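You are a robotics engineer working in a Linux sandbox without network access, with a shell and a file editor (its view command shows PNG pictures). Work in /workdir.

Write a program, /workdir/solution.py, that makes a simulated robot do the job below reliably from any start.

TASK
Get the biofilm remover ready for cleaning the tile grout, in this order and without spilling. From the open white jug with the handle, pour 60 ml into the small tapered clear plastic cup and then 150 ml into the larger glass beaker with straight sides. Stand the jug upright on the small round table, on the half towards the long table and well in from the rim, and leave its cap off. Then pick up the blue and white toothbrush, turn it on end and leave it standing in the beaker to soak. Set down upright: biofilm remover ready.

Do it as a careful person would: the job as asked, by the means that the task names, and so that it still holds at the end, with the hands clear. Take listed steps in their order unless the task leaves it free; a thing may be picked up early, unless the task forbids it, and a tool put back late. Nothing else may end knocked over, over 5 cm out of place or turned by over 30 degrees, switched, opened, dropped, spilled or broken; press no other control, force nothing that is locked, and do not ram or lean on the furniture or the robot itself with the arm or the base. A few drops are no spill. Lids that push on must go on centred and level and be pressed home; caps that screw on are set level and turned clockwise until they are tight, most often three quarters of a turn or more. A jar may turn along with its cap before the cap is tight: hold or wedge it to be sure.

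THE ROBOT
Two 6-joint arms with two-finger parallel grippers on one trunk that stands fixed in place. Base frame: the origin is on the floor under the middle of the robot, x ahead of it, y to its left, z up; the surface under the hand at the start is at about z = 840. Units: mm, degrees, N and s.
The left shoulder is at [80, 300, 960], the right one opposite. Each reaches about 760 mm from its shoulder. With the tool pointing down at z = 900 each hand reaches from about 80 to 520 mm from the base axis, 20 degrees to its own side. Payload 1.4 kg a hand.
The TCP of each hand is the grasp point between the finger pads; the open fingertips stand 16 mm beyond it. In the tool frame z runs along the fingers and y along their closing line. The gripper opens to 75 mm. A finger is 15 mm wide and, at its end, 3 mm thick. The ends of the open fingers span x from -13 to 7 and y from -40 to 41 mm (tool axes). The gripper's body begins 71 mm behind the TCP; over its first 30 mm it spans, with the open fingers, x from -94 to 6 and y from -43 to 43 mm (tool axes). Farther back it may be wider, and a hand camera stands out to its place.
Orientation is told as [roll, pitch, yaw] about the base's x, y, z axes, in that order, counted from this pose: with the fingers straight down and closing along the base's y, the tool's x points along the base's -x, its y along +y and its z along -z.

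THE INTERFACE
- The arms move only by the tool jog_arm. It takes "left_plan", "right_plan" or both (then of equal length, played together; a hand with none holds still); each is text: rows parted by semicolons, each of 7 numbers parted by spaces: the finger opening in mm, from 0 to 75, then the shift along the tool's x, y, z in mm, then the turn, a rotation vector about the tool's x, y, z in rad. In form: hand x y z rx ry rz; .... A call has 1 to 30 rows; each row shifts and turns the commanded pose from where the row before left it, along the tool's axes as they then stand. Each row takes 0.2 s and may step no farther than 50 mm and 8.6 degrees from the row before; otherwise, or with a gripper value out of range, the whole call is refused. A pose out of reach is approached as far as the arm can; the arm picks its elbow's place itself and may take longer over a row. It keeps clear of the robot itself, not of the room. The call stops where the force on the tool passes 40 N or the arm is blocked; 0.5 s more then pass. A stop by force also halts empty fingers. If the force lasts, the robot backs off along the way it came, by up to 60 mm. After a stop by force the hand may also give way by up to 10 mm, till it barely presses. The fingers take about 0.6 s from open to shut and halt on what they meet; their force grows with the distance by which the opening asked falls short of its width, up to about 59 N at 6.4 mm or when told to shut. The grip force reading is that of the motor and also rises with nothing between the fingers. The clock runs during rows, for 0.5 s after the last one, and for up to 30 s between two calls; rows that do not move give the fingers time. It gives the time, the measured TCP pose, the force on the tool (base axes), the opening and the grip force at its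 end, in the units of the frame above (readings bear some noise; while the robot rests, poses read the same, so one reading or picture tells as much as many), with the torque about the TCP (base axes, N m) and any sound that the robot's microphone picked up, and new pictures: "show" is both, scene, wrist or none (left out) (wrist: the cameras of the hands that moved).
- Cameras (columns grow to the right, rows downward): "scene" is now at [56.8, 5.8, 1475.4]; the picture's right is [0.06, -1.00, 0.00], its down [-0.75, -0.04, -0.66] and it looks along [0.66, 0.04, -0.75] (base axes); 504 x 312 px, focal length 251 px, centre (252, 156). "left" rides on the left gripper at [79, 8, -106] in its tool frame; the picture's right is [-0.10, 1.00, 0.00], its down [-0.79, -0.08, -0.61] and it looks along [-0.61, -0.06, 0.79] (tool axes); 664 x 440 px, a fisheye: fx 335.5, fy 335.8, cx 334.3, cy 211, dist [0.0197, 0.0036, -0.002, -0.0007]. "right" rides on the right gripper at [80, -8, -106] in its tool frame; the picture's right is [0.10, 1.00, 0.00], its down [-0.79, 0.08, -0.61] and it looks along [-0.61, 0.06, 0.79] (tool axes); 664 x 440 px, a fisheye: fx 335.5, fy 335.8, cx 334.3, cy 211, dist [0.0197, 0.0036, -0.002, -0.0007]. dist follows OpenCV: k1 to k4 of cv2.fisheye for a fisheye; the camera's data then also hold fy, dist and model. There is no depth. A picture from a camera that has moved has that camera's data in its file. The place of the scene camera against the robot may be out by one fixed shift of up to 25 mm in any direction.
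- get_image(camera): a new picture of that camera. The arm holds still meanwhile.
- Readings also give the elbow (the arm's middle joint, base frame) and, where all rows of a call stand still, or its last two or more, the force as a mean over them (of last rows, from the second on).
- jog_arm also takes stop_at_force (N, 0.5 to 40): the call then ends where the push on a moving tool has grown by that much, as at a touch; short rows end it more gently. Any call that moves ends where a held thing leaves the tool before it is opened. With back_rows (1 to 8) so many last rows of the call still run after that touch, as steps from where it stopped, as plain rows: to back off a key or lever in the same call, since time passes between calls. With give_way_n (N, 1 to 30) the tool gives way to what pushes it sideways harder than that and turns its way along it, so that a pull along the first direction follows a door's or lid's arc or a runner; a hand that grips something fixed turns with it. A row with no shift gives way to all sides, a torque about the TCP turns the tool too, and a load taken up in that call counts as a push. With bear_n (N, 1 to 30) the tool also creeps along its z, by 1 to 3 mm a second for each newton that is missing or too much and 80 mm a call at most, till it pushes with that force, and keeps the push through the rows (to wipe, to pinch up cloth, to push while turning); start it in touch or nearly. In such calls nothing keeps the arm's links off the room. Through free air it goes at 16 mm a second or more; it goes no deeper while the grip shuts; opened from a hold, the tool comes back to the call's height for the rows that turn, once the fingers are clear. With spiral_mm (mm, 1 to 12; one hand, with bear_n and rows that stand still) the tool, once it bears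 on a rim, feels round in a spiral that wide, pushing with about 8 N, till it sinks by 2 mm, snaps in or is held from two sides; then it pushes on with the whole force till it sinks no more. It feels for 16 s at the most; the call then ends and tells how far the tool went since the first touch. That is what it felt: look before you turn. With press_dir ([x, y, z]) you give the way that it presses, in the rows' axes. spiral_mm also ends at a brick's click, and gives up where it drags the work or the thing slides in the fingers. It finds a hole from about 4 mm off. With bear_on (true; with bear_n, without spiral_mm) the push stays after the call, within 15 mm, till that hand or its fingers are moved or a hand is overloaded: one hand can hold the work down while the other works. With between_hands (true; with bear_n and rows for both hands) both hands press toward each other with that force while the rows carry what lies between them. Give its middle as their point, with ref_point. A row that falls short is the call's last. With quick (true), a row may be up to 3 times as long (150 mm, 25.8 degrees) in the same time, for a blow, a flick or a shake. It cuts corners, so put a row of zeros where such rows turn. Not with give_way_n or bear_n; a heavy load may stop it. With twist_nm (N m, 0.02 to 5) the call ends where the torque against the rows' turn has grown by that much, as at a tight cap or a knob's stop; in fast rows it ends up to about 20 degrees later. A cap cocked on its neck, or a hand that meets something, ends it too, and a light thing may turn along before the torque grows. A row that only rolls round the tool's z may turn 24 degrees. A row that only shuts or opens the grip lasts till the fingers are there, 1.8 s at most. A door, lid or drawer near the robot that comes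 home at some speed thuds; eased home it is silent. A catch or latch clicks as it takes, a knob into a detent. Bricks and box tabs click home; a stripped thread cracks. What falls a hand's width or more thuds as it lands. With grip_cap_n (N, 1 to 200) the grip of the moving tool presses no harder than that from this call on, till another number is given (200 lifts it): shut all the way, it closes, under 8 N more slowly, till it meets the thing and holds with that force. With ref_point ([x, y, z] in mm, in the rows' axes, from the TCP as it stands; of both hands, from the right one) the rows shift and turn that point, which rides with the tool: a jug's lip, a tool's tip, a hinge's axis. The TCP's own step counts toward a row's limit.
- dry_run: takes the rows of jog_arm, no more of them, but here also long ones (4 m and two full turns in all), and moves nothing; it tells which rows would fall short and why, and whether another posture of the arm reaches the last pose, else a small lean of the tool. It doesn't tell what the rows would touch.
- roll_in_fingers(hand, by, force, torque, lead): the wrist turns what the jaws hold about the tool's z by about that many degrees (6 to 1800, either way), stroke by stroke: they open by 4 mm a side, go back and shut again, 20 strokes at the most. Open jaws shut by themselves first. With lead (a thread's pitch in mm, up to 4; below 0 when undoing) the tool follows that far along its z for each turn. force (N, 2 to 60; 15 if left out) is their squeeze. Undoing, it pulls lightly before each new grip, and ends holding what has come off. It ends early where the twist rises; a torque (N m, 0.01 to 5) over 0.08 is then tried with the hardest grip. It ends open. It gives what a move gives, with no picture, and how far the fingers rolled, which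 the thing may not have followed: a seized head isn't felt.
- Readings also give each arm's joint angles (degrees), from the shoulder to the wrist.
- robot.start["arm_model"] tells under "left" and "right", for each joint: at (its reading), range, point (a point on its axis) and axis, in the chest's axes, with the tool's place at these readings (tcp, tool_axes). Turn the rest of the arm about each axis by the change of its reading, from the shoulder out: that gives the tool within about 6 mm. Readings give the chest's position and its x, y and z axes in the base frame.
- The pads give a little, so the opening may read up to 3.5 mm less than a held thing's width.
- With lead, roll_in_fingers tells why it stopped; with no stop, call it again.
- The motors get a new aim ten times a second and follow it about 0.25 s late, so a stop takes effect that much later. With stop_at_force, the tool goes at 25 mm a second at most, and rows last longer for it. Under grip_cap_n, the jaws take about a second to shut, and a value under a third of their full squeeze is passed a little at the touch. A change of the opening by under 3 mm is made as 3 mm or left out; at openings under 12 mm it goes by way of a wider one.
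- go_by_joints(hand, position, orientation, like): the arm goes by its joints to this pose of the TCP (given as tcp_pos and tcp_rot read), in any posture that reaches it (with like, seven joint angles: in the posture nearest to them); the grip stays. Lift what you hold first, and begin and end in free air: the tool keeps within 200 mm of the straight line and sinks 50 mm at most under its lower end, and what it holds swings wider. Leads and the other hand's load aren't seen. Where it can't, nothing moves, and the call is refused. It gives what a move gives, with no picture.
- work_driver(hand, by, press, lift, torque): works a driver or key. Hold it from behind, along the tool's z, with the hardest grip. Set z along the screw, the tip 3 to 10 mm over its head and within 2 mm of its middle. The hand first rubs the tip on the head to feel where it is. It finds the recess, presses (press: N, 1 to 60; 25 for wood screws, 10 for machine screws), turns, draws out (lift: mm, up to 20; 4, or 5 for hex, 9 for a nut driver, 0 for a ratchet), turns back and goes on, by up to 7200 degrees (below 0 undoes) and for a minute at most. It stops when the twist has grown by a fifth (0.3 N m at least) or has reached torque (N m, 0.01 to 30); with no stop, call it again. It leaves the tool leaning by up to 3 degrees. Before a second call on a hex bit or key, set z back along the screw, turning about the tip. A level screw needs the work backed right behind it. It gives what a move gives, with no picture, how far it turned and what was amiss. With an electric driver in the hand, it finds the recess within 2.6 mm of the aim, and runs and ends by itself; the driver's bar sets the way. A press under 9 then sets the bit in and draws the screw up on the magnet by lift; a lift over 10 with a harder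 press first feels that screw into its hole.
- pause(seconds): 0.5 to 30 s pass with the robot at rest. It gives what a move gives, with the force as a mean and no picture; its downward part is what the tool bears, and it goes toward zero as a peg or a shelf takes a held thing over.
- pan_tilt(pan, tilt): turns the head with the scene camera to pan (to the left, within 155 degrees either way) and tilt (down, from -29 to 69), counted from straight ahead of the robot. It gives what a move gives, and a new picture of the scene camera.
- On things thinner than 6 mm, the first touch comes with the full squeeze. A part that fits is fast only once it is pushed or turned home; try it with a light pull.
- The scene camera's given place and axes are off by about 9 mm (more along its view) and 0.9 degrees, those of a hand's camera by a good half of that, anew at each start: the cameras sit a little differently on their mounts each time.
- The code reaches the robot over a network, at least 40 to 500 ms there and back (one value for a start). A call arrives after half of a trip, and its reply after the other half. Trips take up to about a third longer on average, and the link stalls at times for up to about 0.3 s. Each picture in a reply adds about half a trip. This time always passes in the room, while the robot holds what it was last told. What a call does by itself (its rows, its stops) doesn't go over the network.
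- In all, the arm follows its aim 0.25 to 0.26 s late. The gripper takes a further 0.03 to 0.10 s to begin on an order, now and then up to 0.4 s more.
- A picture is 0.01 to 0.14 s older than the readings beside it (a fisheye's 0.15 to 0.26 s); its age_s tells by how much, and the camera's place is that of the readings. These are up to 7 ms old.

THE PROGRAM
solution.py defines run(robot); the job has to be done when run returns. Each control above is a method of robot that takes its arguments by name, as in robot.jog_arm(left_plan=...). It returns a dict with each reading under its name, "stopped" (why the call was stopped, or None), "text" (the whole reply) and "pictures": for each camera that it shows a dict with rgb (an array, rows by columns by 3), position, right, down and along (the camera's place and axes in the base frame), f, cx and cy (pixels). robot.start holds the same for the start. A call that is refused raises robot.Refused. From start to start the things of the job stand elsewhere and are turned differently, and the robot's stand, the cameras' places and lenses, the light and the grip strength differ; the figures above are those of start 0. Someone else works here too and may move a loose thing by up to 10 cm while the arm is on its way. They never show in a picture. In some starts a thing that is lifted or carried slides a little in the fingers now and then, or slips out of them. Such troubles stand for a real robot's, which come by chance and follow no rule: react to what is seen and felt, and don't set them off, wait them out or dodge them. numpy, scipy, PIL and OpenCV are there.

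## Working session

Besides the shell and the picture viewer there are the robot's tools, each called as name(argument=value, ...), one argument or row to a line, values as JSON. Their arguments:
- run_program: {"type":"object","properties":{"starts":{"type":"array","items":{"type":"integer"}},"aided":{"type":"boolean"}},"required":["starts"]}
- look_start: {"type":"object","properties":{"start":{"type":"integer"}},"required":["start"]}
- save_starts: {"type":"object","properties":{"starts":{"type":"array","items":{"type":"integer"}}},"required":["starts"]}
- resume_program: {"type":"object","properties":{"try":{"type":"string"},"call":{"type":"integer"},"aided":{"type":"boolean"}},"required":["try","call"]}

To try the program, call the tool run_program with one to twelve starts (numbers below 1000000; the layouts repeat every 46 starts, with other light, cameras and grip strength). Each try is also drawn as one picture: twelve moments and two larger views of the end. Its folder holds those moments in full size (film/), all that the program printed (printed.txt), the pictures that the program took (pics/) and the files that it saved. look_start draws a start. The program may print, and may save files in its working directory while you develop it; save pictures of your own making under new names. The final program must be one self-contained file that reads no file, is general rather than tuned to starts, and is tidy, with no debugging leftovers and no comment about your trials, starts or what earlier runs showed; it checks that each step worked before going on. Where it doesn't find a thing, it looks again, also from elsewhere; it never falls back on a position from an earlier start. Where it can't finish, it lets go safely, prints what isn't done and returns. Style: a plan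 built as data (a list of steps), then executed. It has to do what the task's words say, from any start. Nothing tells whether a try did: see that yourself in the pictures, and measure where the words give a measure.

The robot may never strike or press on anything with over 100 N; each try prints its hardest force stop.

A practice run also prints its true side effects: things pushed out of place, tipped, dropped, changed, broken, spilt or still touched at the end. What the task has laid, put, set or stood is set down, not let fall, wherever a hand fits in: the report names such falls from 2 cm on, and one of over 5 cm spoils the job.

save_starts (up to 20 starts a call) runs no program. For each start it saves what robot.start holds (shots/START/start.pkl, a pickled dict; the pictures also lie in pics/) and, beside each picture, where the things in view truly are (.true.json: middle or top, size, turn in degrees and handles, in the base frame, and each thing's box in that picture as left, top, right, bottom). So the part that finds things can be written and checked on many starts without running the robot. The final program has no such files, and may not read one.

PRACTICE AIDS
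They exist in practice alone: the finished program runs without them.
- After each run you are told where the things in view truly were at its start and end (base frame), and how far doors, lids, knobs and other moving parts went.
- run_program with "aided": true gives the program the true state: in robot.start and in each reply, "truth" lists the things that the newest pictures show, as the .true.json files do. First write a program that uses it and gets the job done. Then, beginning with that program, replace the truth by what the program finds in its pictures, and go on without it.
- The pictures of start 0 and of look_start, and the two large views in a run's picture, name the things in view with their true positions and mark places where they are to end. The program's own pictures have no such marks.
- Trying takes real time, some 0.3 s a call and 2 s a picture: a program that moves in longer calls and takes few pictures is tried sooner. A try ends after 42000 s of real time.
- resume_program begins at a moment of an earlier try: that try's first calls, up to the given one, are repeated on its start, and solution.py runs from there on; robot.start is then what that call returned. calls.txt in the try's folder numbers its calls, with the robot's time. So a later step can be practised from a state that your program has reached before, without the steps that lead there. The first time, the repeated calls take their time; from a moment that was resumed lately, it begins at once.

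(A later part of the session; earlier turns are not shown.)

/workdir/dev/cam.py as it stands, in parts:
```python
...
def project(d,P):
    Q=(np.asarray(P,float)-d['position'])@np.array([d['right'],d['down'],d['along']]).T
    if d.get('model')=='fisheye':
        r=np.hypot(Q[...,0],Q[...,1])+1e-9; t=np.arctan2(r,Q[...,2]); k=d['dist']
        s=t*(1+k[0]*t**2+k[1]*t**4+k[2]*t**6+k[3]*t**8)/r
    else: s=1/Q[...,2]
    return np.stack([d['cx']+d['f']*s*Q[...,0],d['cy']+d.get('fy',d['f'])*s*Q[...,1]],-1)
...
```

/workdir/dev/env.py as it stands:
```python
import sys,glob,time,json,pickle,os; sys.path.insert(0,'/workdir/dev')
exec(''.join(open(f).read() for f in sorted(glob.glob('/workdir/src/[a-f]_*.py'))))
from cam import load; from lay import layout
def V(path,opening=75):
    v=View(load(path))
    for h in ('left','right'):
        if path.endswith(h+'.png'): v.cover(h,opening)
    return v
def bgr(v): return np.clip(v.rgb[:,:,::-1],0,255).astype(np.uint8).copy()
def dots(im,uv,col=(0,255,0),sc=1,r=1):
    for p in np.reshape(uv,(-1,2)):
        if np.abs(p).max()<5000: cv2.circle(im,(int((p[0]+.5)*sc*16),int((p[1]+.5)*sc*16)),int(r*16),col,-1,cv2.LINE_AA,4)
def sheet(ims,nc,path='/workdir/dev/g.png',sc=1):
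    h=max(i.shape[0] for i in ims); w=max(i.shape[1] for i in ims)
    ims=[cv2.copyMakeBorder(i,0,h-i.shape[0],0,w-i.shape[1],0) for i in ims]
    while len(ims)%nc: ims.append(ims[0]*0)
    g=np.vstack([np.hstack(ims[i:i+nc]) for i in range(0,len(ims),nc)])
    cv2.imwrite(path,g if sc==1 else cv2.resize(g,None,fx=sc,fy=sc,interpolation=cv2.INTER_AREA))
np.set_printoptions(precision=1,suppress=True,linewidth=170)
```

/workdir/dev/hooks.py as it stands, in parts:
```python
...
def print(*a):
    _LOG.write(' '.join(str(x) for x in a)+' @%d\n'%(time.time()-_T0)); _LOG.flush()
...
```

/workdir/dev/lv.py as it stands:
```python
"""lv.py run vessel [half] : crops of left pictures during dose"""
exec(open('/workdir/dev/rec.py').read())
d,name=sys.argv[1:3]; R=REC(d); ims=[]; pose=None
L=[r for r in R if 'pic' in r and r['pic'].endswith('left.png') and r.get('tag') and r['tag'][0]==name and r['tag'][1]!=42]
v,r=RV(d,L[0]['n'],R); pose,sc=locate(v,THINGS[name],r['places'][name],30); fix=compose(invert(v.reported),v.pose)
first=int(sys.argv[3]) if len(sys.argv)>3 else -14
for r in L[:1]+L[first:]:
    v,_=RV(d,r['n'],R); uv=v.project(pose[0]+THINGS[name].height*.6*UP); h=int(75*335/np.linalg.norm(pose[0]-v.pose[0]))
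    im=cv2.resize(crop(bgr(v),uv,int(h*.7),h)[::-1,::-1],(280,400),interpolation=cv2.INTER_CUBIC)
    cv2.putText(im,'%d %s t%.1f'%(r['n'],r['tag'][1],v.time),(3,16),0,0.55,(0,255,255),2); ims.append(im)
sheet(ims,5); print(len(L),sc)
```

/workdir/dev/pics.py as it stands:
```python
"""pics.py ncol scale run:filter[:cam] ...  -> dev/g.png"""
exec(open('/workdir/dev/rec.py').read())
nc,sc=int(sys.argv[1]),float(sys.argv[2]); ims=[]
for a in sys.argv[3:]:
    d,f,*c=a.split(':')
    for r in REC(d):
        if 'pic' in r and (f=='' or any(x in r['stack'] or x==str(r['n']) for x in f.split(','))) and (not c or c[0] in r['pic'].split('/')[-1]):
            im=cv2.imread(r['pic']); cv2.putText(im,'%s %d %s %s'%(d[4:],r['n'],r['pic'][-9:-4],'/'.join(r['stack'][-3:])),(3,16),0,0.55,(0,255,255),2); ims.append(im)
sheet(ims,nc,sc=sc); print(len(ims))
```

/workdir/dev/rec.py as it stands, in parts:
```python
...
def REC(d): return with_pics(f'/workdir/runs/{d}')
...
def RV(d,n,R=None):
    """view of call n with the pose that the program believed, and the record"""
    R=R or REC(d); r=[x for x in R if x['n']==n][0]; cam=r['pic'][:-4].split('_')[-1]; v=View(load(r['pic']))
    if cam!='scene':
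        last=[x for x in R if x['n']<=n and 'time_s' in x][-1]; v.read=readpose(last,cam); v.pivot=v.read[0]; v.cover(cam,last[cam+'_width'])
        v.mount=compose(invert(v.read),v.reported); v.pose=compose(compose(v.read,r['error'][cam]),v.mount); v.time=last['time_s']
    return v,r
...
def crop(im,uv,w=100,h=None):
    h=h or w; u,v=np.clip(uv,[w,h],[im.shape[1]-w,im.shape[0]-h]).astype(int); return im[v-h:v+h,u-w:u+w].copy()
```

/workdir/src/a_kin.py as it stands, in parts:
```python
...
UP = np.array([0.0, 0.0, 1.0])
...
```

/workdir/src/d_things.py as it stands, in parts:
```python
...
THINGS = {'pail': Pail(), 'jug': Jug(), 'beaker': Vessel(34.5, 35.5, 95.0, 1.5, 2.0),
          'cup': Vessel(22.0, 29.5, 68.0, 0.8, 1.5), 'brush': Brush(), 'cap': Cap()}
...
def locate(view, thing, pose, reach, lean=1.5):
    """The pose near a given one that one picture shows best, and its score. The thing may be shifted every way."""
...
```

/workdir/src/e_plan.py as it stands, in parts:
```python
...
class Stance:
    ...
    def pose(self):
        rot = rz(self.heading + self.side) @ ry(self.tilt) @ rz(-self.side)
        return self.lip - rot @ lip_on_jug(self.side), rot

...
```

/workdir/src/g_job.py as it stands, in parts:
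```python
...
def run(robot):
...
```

View /workdir/dev/g.png

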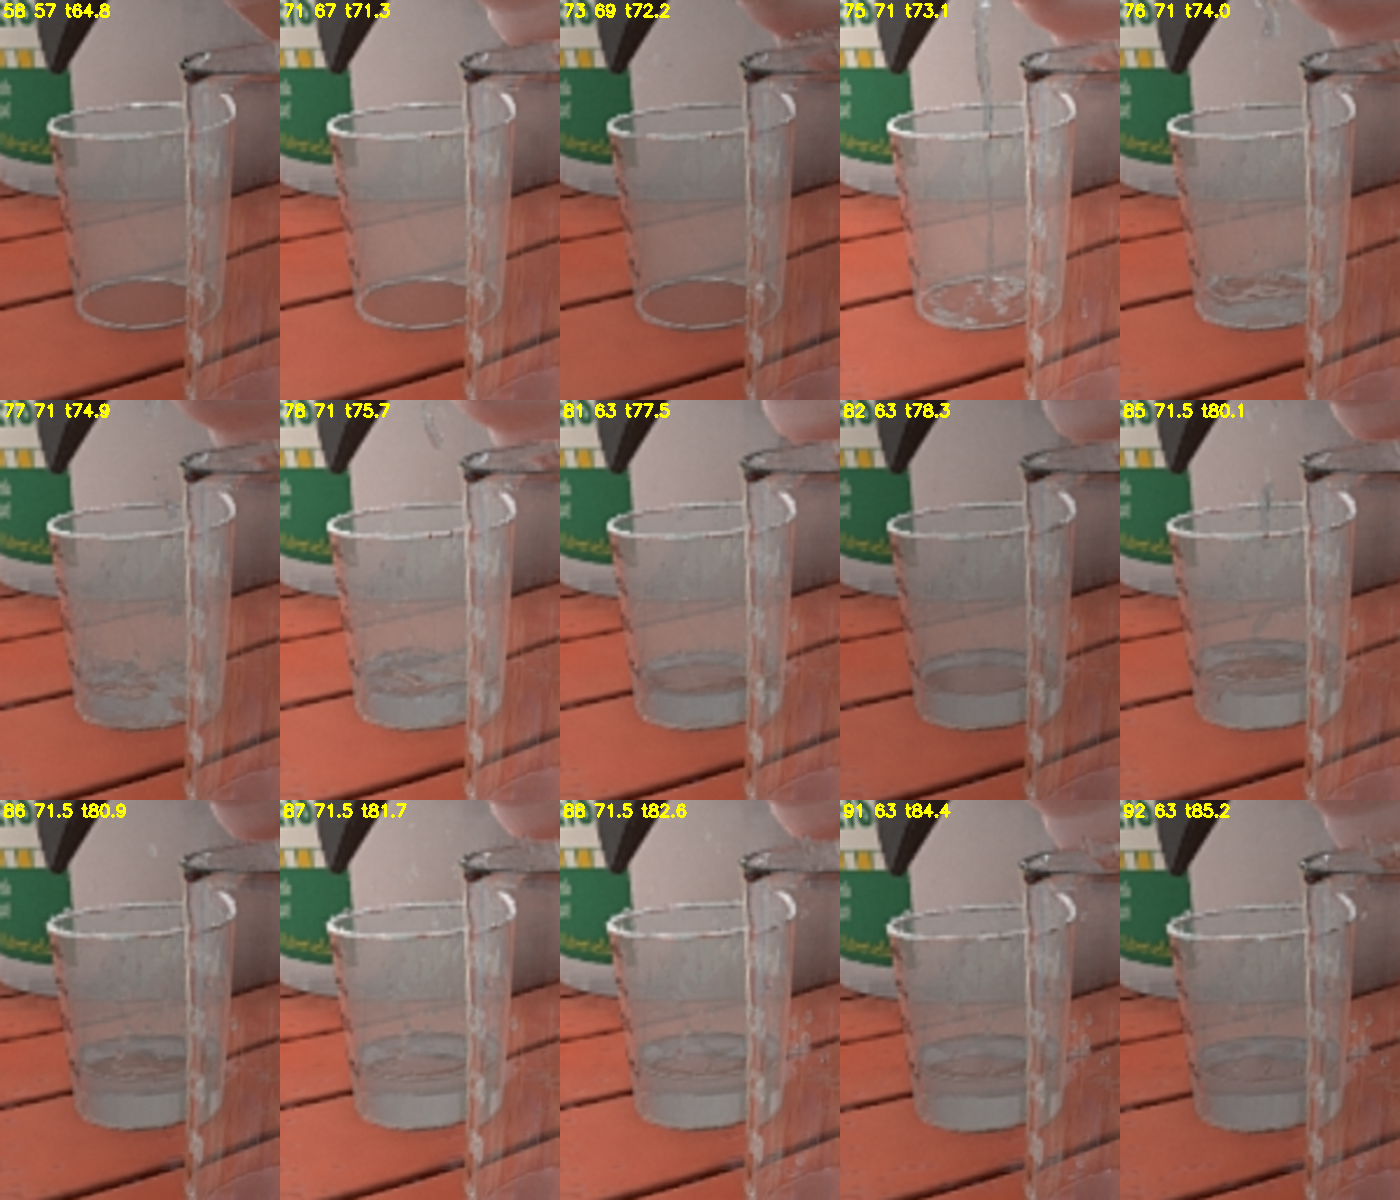

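```bash
cd /workdir; python3 dev/lv.py 024_start1 cup; cp dev/g.png dev/g1.png; python3 dev/lv.py 024_start8 cup; cp dev/g.png dev/g2.png
```

```text
20 0.31823470640543156
15 0.26660669394650294
```

View /workdir/dev/g1.png

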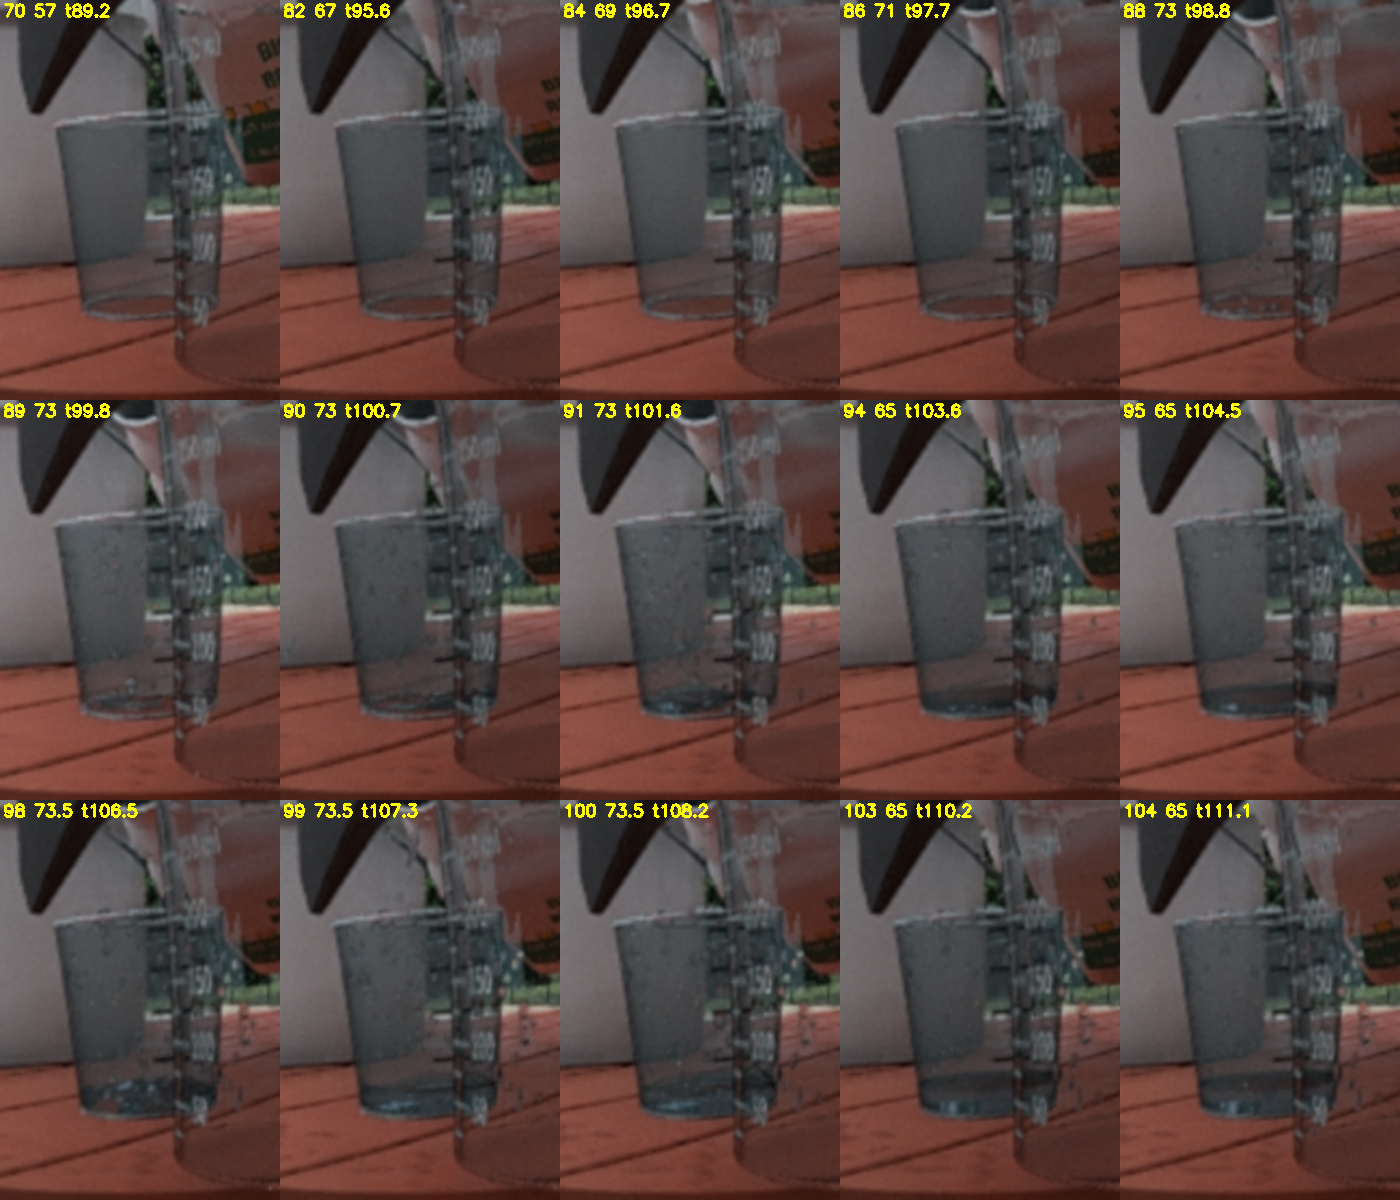

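View /workdir/dev/g2.png

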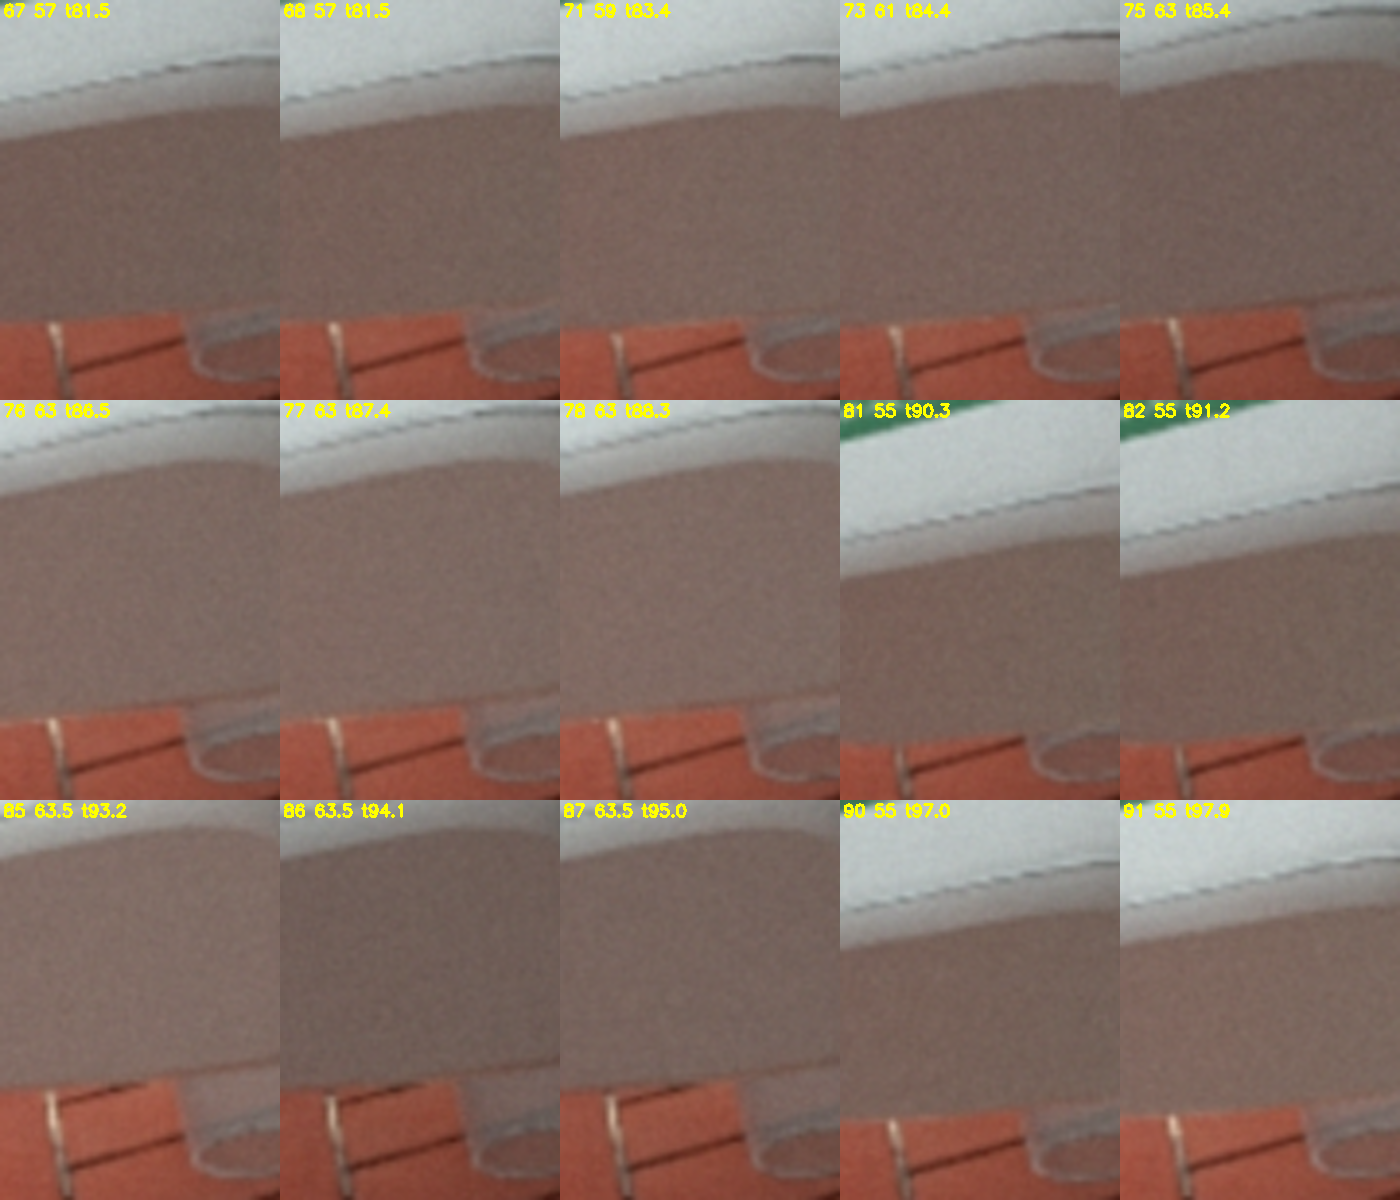

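```bash
cd /workdir; ls runs/024_start1 runs/024_start1/film runs/024_start13; cat runs/024_start1/printed.txt | head; tail -3 runs/024_start1/calls.txt; python3 - <<'EOF'
exec(open('/workdir/dev/rec.py').read())
for s in (0,1,2,5,8,9,10,12,13,14,15):
    R=REC('024_start%d'%s); L=[r for r in R if 'pic' in r and r.get('tag')]
    print(s,[(r['n'],r['tag'][0][0],r['tag'][1]) for r in L if r['pic'].endswith('right.png')])
print(R[-1].get('truth') or R[-2].get('truth'))
EOF
grep -h 'align lip' runs/024_start*/log.txt | cut -c60-
```

```text
runs/024_start1:
calls.txt
film
film.png
log.txt
pics
printed.txt
rec.pkl
solution.py
start.pkl

runs/024_start1/film:
00_0s.png
01_7s.png
02_23s.png
03_34s.png
04_48s.png
05_59s.png
06_75s.png
07_86s.png
08_97s.png
09_107s.png
10_127s.png
11_139s.png

runs/024_start13:
calls.txt
film
film.png
log.txt
pics
printed.txt
rec.pkl
solution.py
start.pkl
145 136.7 s get_image
146 137.6 s go_by_joints
147 138.4 s jog_arm
0 [(54, 'c', 42), (56, 'c', 54), (60, 'c', 57), (79, 'c', 71), (83, 'c', 63), (89, 'c', 71.5), (93, 'c', 63), (112, 'b', 42), (114, 'b', 64), (118, 'b', 67), (133, 'b', 77)]
1 [(66, 'c', 42), (68, 'c', 54), (72, 'c', 57), (92, 'c', 73), (96, 'c', 65), (101, 'c', 73.5), (105, 'c', 65), (124, 'b', 42), (126, 'b', 66), (130, 'b', 69)]
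2 [(79, 'c', 42), (81, 'c', 54), (85, 'c', 57), (105, 'c', 73), (109, 'c', 65), (114, 'c', 73.5), (118, 'c', 65)]
5 [(61, 'c', 42), (63, 'c', 54), (67, 'c', 57), (85, 'c', 71), (89, 'c', 63), (94, 'c', 71.5), (98, 'c', 63), (117, 'b', 42), (119, 'b', 64), (123, 'b', 67)]
8 [(63, 'c', 42), (65, 'c', 54), (69, 'c', 57), (79, 'c', 63), (83, 'c', 55), (88, 'c', 63.5), (92, 'c', 55), (113, 'b', 42), (115, 'b', 56), (119, 'b', 59), (142, 'b', 77), (148, 'b', 79), (152, 'b', 71), (160, 'b', 80), (164, 'b', 71)]
9 []
10 [(50, 'c', 42), (52, 'c', 54), (56, 'c', 57), (76, 'c', 73), (80, 'c', 65), (85, 'c', 73.5), (89, 'c', 65), (110, 'b', 42), (112, 'b', 66), (116, 'b', 69)]
12 [(43, 'c', 42), (45, 'c', 54), (49, 'c', 57), (73, 'c', 77), (77, 'c', 69), (82, 'c', 77.5), (86, 'c', 69), (107, 'b', 42), (109, 'b', 70), (113, 'b', 73), (124, 'b', 79)]
13 [(65, 'c', 42), (67, 'c', 54), (71, 'c', 57), (93, 'c', 73), (97, 'c', 65), (102, 'c', 73.5), (106, 'c', 65), (125, 'b', 42), (127, 'b', 66)]
14 [(55, 'c', 42), (57, 'c', 54), (61, 'c', 57), (81, 'c', 73), (85, 'c', 65), (90, 'c', 73.5), (94, 'c', 65), (115, 'b', 42), (117, 'b', 66), (121, 'b', 69)]
15 [(56, 'c', 42), (58, 'c', 54), (62, 'c', 57), (77, 'c', 69), (81, 'c', 61), (86, 'c', 69.5), (90, 'c', 61), (109, 'b', 42), (111, 'b', 62), (115, 'b', 65)]
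[{'name': 'biofilm remover jug', 'centre': [634.0, -114.0, 964.0], 'size': [127.0, 64.0, 196.0], 'yaw': -169.0, 'tilt': 77, 'foot_top_z': [910.0, 1019.0], 'handles': [[591.0, -38.0, 984.0]]}, {'name': 'dosing cup', 'centre': [751.0, -69.0, 874.0], 'size': [60.0, 60.0, 68.0], 'yaw': 119.0, 'tilt': 0, 'foot_top_z': [840.0, 908.0]}, {'name': 'lab beaker', 'centre': [656.0, -4.0, 887.0], 'size': [75.0, 71.0, 95.0], 'yaw': 135.0, 'tilt': 0, 'foot_top_z': [840.0, 935.0]}, {'name': 'toothbrush', 'centre': [552.0, -85.0, 848.0], 'size': [190.0, 15.0, 17.0], 'yaw': -135.0, 'tilt': 0, 'foot_top_z': [840.0, 857.0], 'handles': [[578.0, -58.0, 844.0]]}, {'name': 'jug cap', 'centre': [629.0, -332.0, 851.0], 'size': [44.0, 44.0, 22.0], 'yaw': 135.0, 'tilt': 0, 'foot_top_z': [840.0, 861.0]}, {'name': 'pail handle', 'centre': [792.0, -307.0, 912.0], 'handles': [[781.0, -318.0, 901.0]], 'moves': 'turns', 'axis': [-0.71, 0.71, 0.0], 'pivot': [859.0, -239.0, 980.0], 'now': -0.0, 'shut_open': [0.0, 251.0]}, {'name': 'tablet pail', 'centre': [859.0, -239.0, 930.0], 'size': [221.0, 215.0, 180.0], 'yaw': 135.0, 'tilt': 0, 'foot_top_z': [840.0, 1020.0]}, {'name': 'pail lid', 'centre': [859.0, -239.0, 1015.0], 'size': [219.0, 216.0, 22.0], 'yaw': 135.0, 'tilt': 0, 'foot_top_z': [1004.0, 1026.0]}, {'name': 'stirring rod', 'centre': [700.0, 361.0, 843.0], 'size': [250.0, 7.0, 7.0], 'yaw': 143.0, 'tilt': 0, 'foot_top_z': [840.0, 847.0]}, {'name': 'tile sample', 'centre': [919.0, 212.0, 849.0], 'size': [150.0, 150.0, 18.0], 'yaw': 137.0, 'tilt': 0, 'foot_top_z': [840.0, 858.0]}]
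0.] [ 0.  0. -0.] side 70.0 hd 4 @145
0.] [ 0.  0. -0.] side 90.0 hd 11 @3559
0.] [-0. -0. -0.] side 80.0 hd -1 @207
. -0.] [-0.  0.  0.] side 90.0 hd 11 @3300
1.] [ 0. -0.  0.] side 80.0 hd 19 @131
2.] [-0.  0. -0.] side 90.0 hd 12 @3345
0.] [0. 0. 0.] side 90.0 hd -22 @98
0.] [ 0. -0. -0.] side 90.0 hd 7 @2628
0.] [-0. -0.  0.] side 80.0 hd -8 @222
.  0.] [ 0. -0. -0.] side 90.0 hd 10 @4644
0.] [ 0. -0.  0.] side 80.0 hd -11 @158
. -0.] [-0.  0.  0.] side 90.0 hd 10 @3432
 [ 0. -0. -0.] side 70.0 hd 2 @176
0.] [-0.  0.  0.] side 90.0 hd 10 @4104
 -7.5] [-0.6  1.1 -0.1] side -80.0 hd 7 @230
.9] [ 0.2 -0.6  0.1] side 70.0 hd 2 @170
 -0.4] [-0.3  0.1 -0.1] side 90.0 hd 11 @3265
0.8  3.8] [ 0.3 -0.1  0.1] side -80.0 hd 5 @166
.  0.] [ 0. -0. -0.] side 90.0 hd 9 @1110
```

```bash
cd /workdir; python3 dev/pics.py 3 0.8 024_start1:88,91,98,92,101,105 024_start0:75,85,89,133,134,135
```

```text
11
```

View /workdir/dev/g.png

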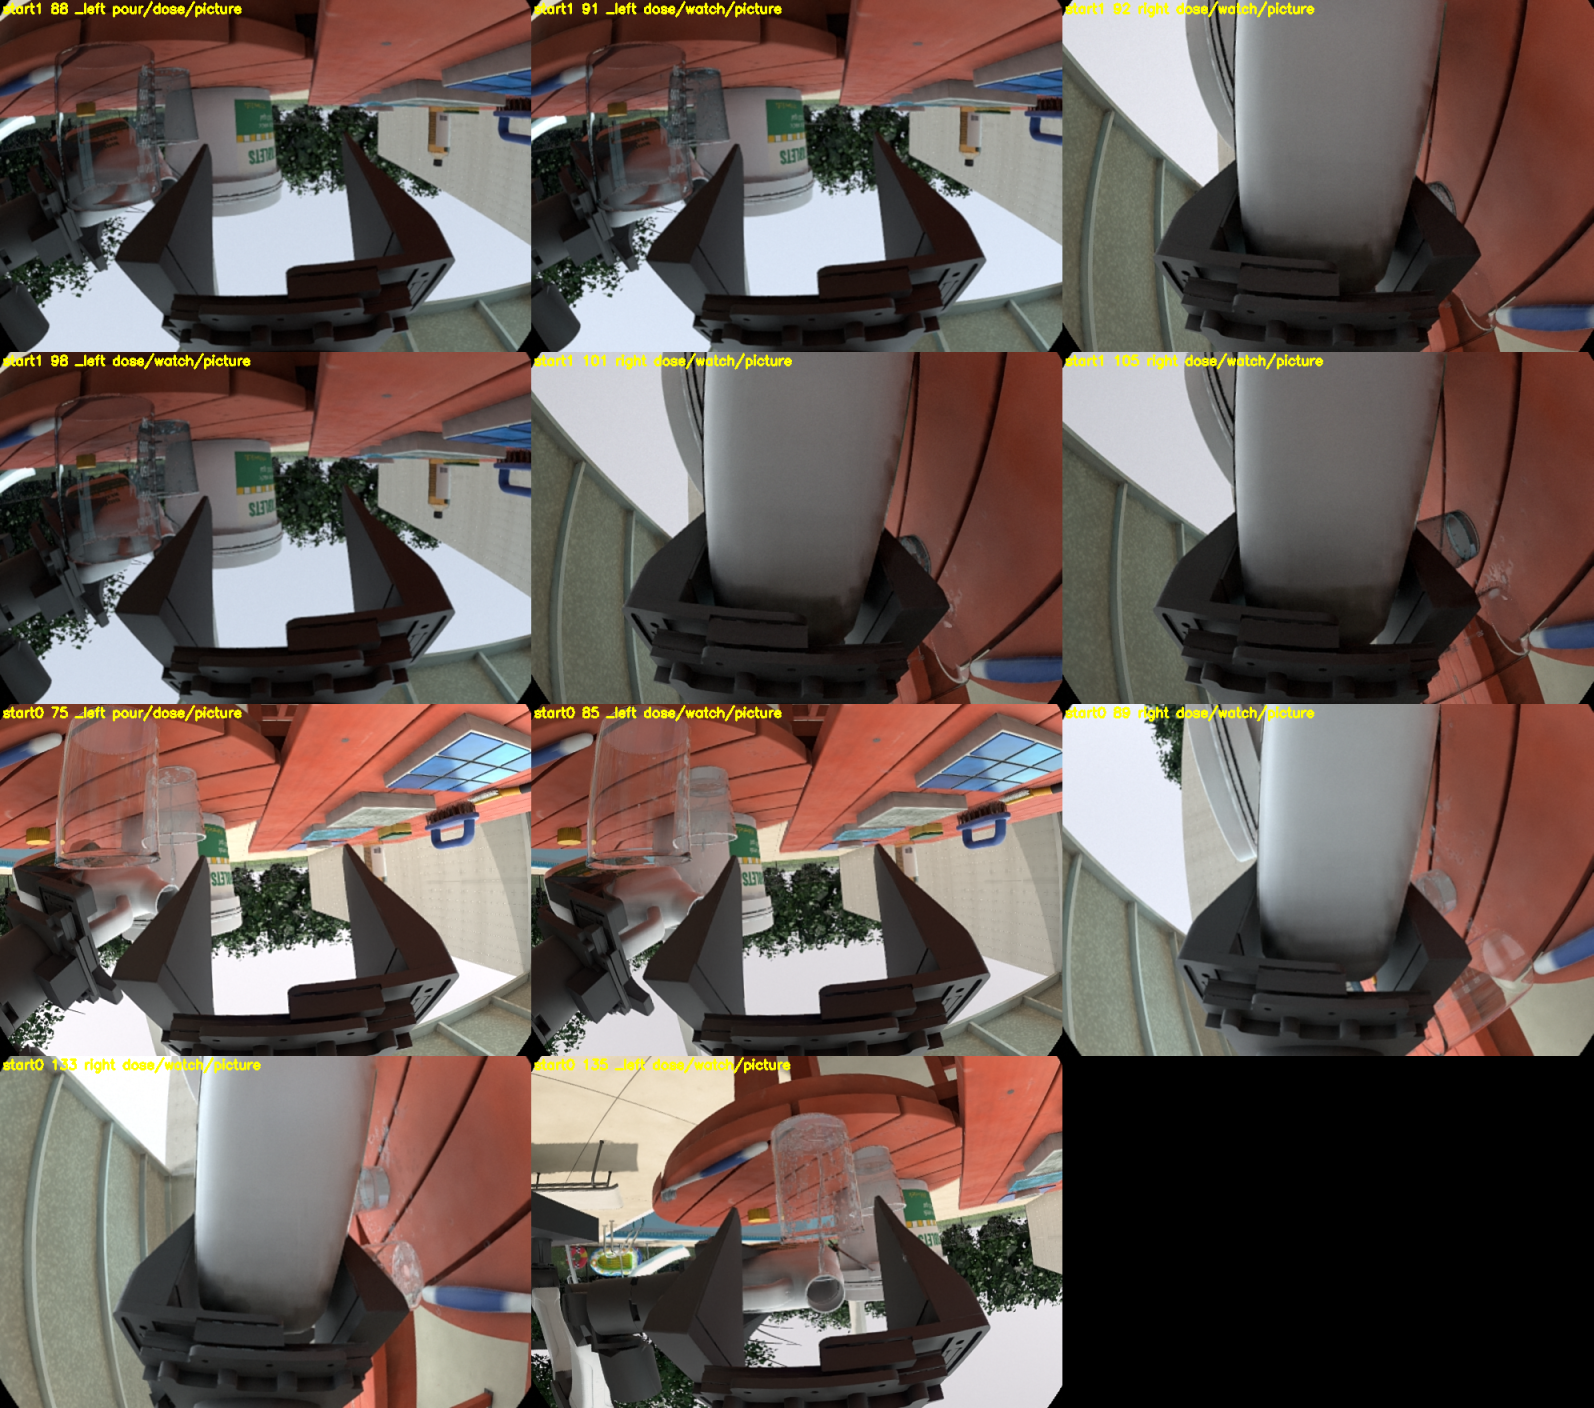

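```bash
cd /workdir; cat > dev/lw.py <<'EOF'
"""lw.py run n1,n2,... : wide crops of left pictures, upright"""
exec(open('/workdir/dev/rec.py').read())
d=sys.argv[1]; R=REC(d); ims=[]
for n in map(int,sys.argv[2].split(',')):
    v,r=RV(d,n,R); name=r['tag'][0]; p=r['places'][name][0]; uv=v.project(p+[0,0,65]); h=int(105*335/np.linalg.norm(p-v.pose[0]))
    im=cv2.resize(crop(bgr(v),uv,int(h*.95),h)[::-1,::-1],(475,500),interpolation=cv2.INTER_CUBIC)
    cv2.putText(im,'%d %s t%.1f'%(r['n'],r['tag'][1],v.time),(3,16),0,0.55,(0,255,255),2); ims.append(im)
sheet(ims,4)
EOF
python3 dev/lw.py 024_start0 73,75,76,77,78,81,82,85,86,87,88,91
```

```text
(no output)
```

View /workdir/dev/g.png

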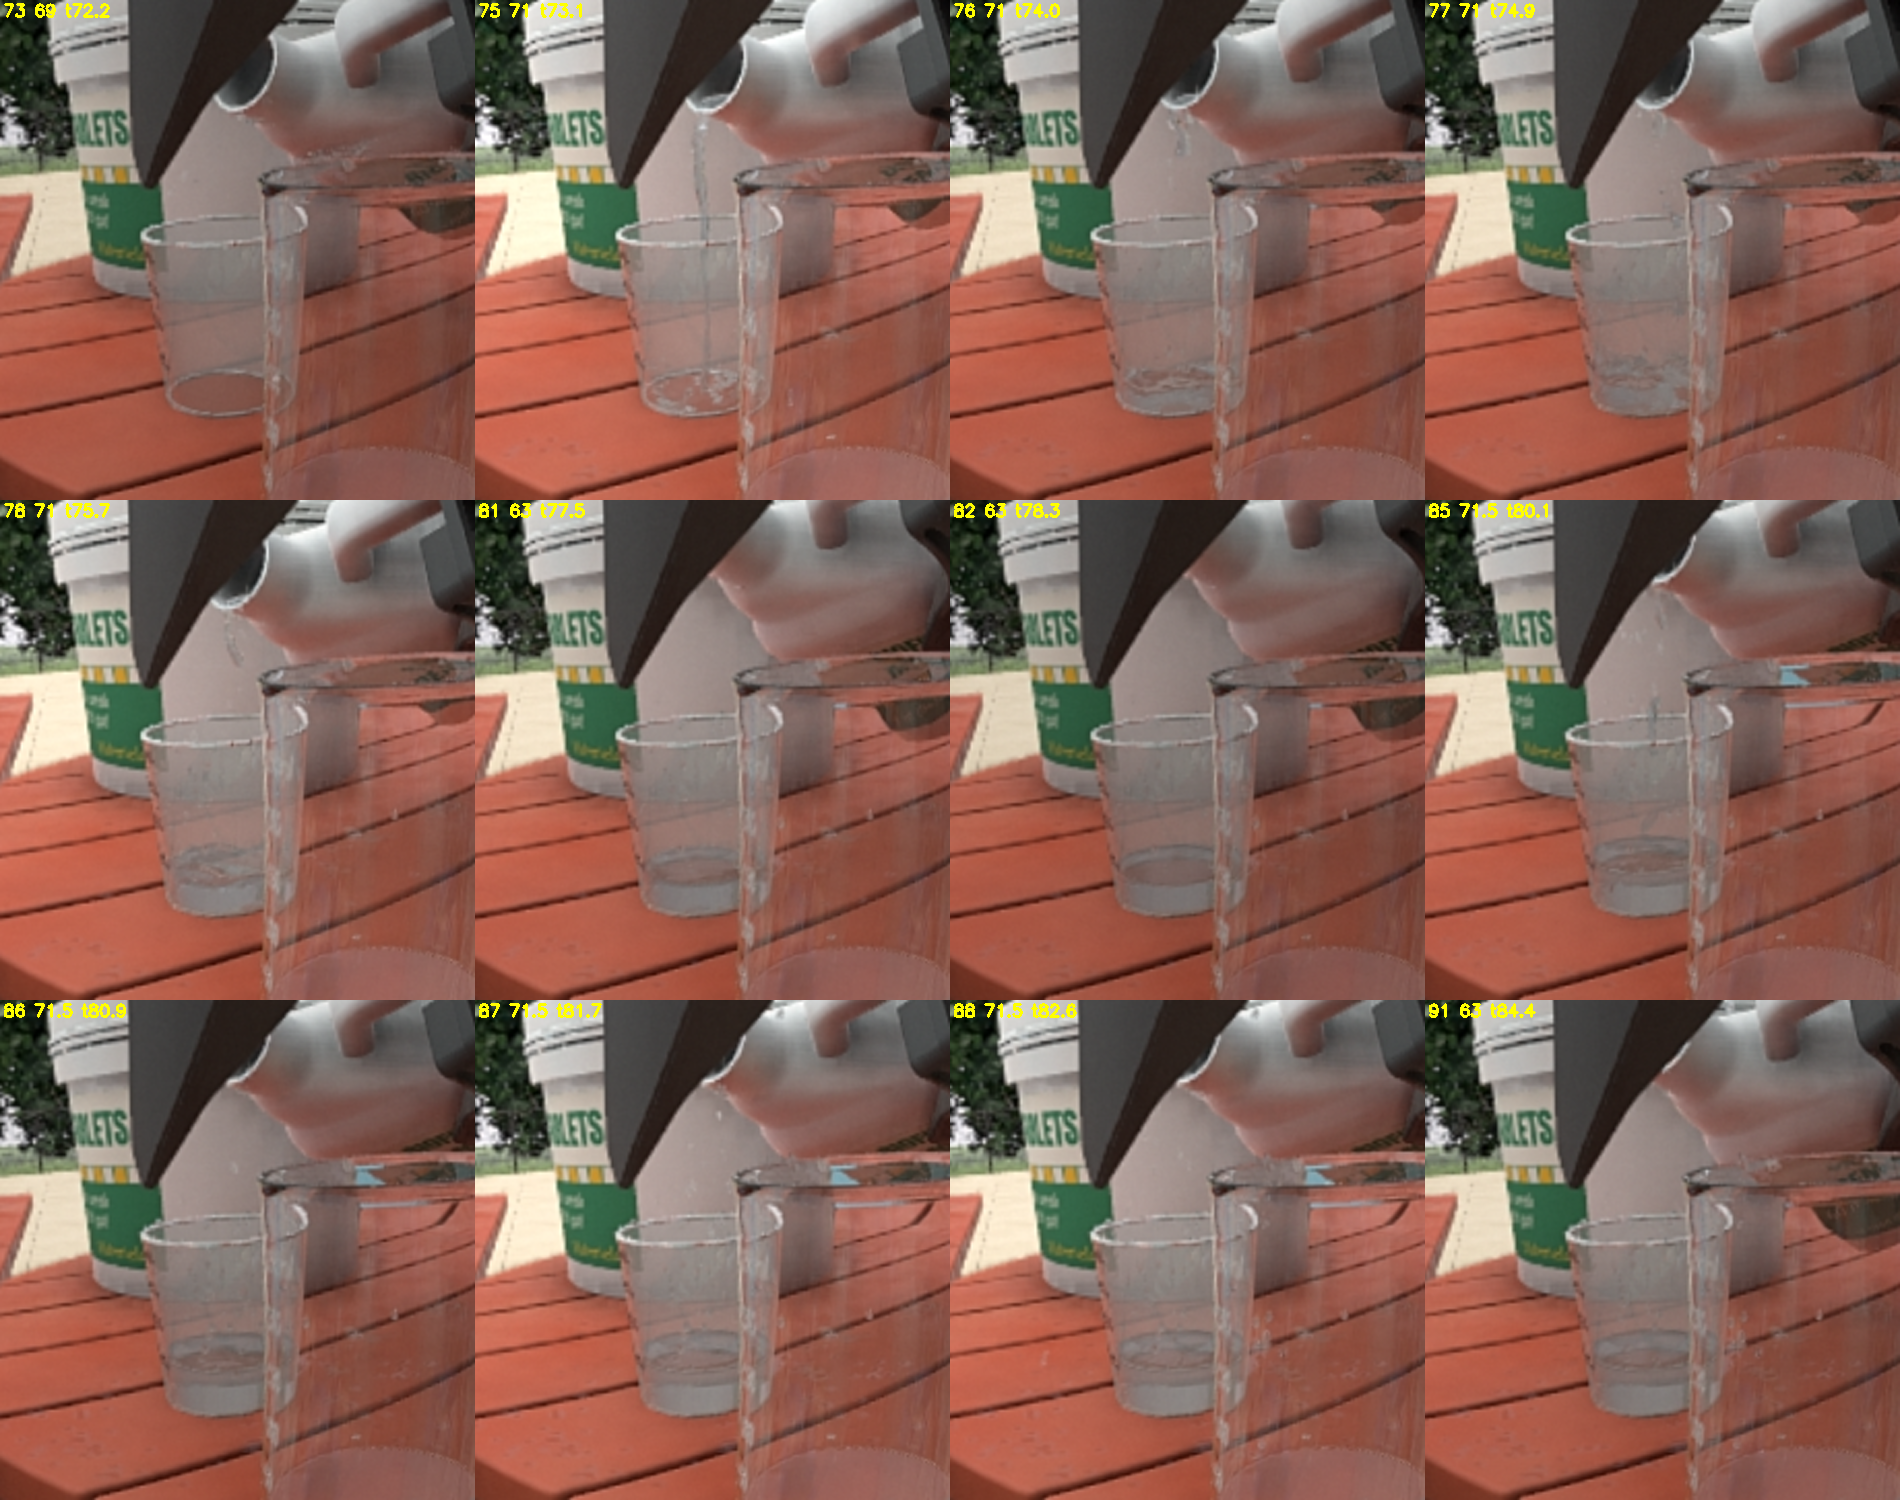

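```bash
cd /workdir; cat > dev/lz.py <<'EOF'
"""lz.py vessel k run... : first and last k crops for several runs"""
exec(open('/workdir/dev/rec.py').read())
name=sys.argv[1]; k=int(sys.argv[2]); ims=[]
for d in sys.argv[3:]:
    d='024_start'+d if d.isdigit() else d; R=REC(d)
    L=[r for r in R if 'pic' in r and r['pic'].endswith('left.png') and r.get('tag') and r['tag'][0]==name and r['tag'][1]!=42]
    v,r=RV(d,L[0]['n'],R); pose,sc=locate(v,THINGS[name],r['places'][name],30)
    for r in L[:1]+[L[i] for i in eval(os.environ.get('IDX','range(-k,0)'))]:
        v,_=RV(d,r['n'],R); uv=v.project(pose[0]+THINGS[name].height*.55*UP); h=int(THINGS[name].height*.95*335/np.linalg.norm(pose[0]-v.pose[0]))
        im=cv2.resize(crop(bgr(v),uv,int(h*.7),h)[::-1,::-1],(238,340),interpolation=cv2.INTER_CUBIC)
        cv2.putText(im,'%s %d %s h%.0f d%.0f'%(d[9:],r['n'],r['tag'][1],v.pose[0][2]-pose[0][2],np.linalg.norm((v.pose[0]-pose[0])[:2])),(3,16),0,0.5,(0,255,255),2); ims.append(im)
sheet(ims,k+1)
EOF
IDX='(-10,-8,-6,-5,-3,-1)' python3 dev/lz.py cup 6 5 10 12 13 14; cp dev/g.png dev/g1.png;  IDX='(-8,-6,-4,-3,-2,-1)' python3 dev/lz.py beaker 6 0 8 12 1
```

```text
(no output)
```

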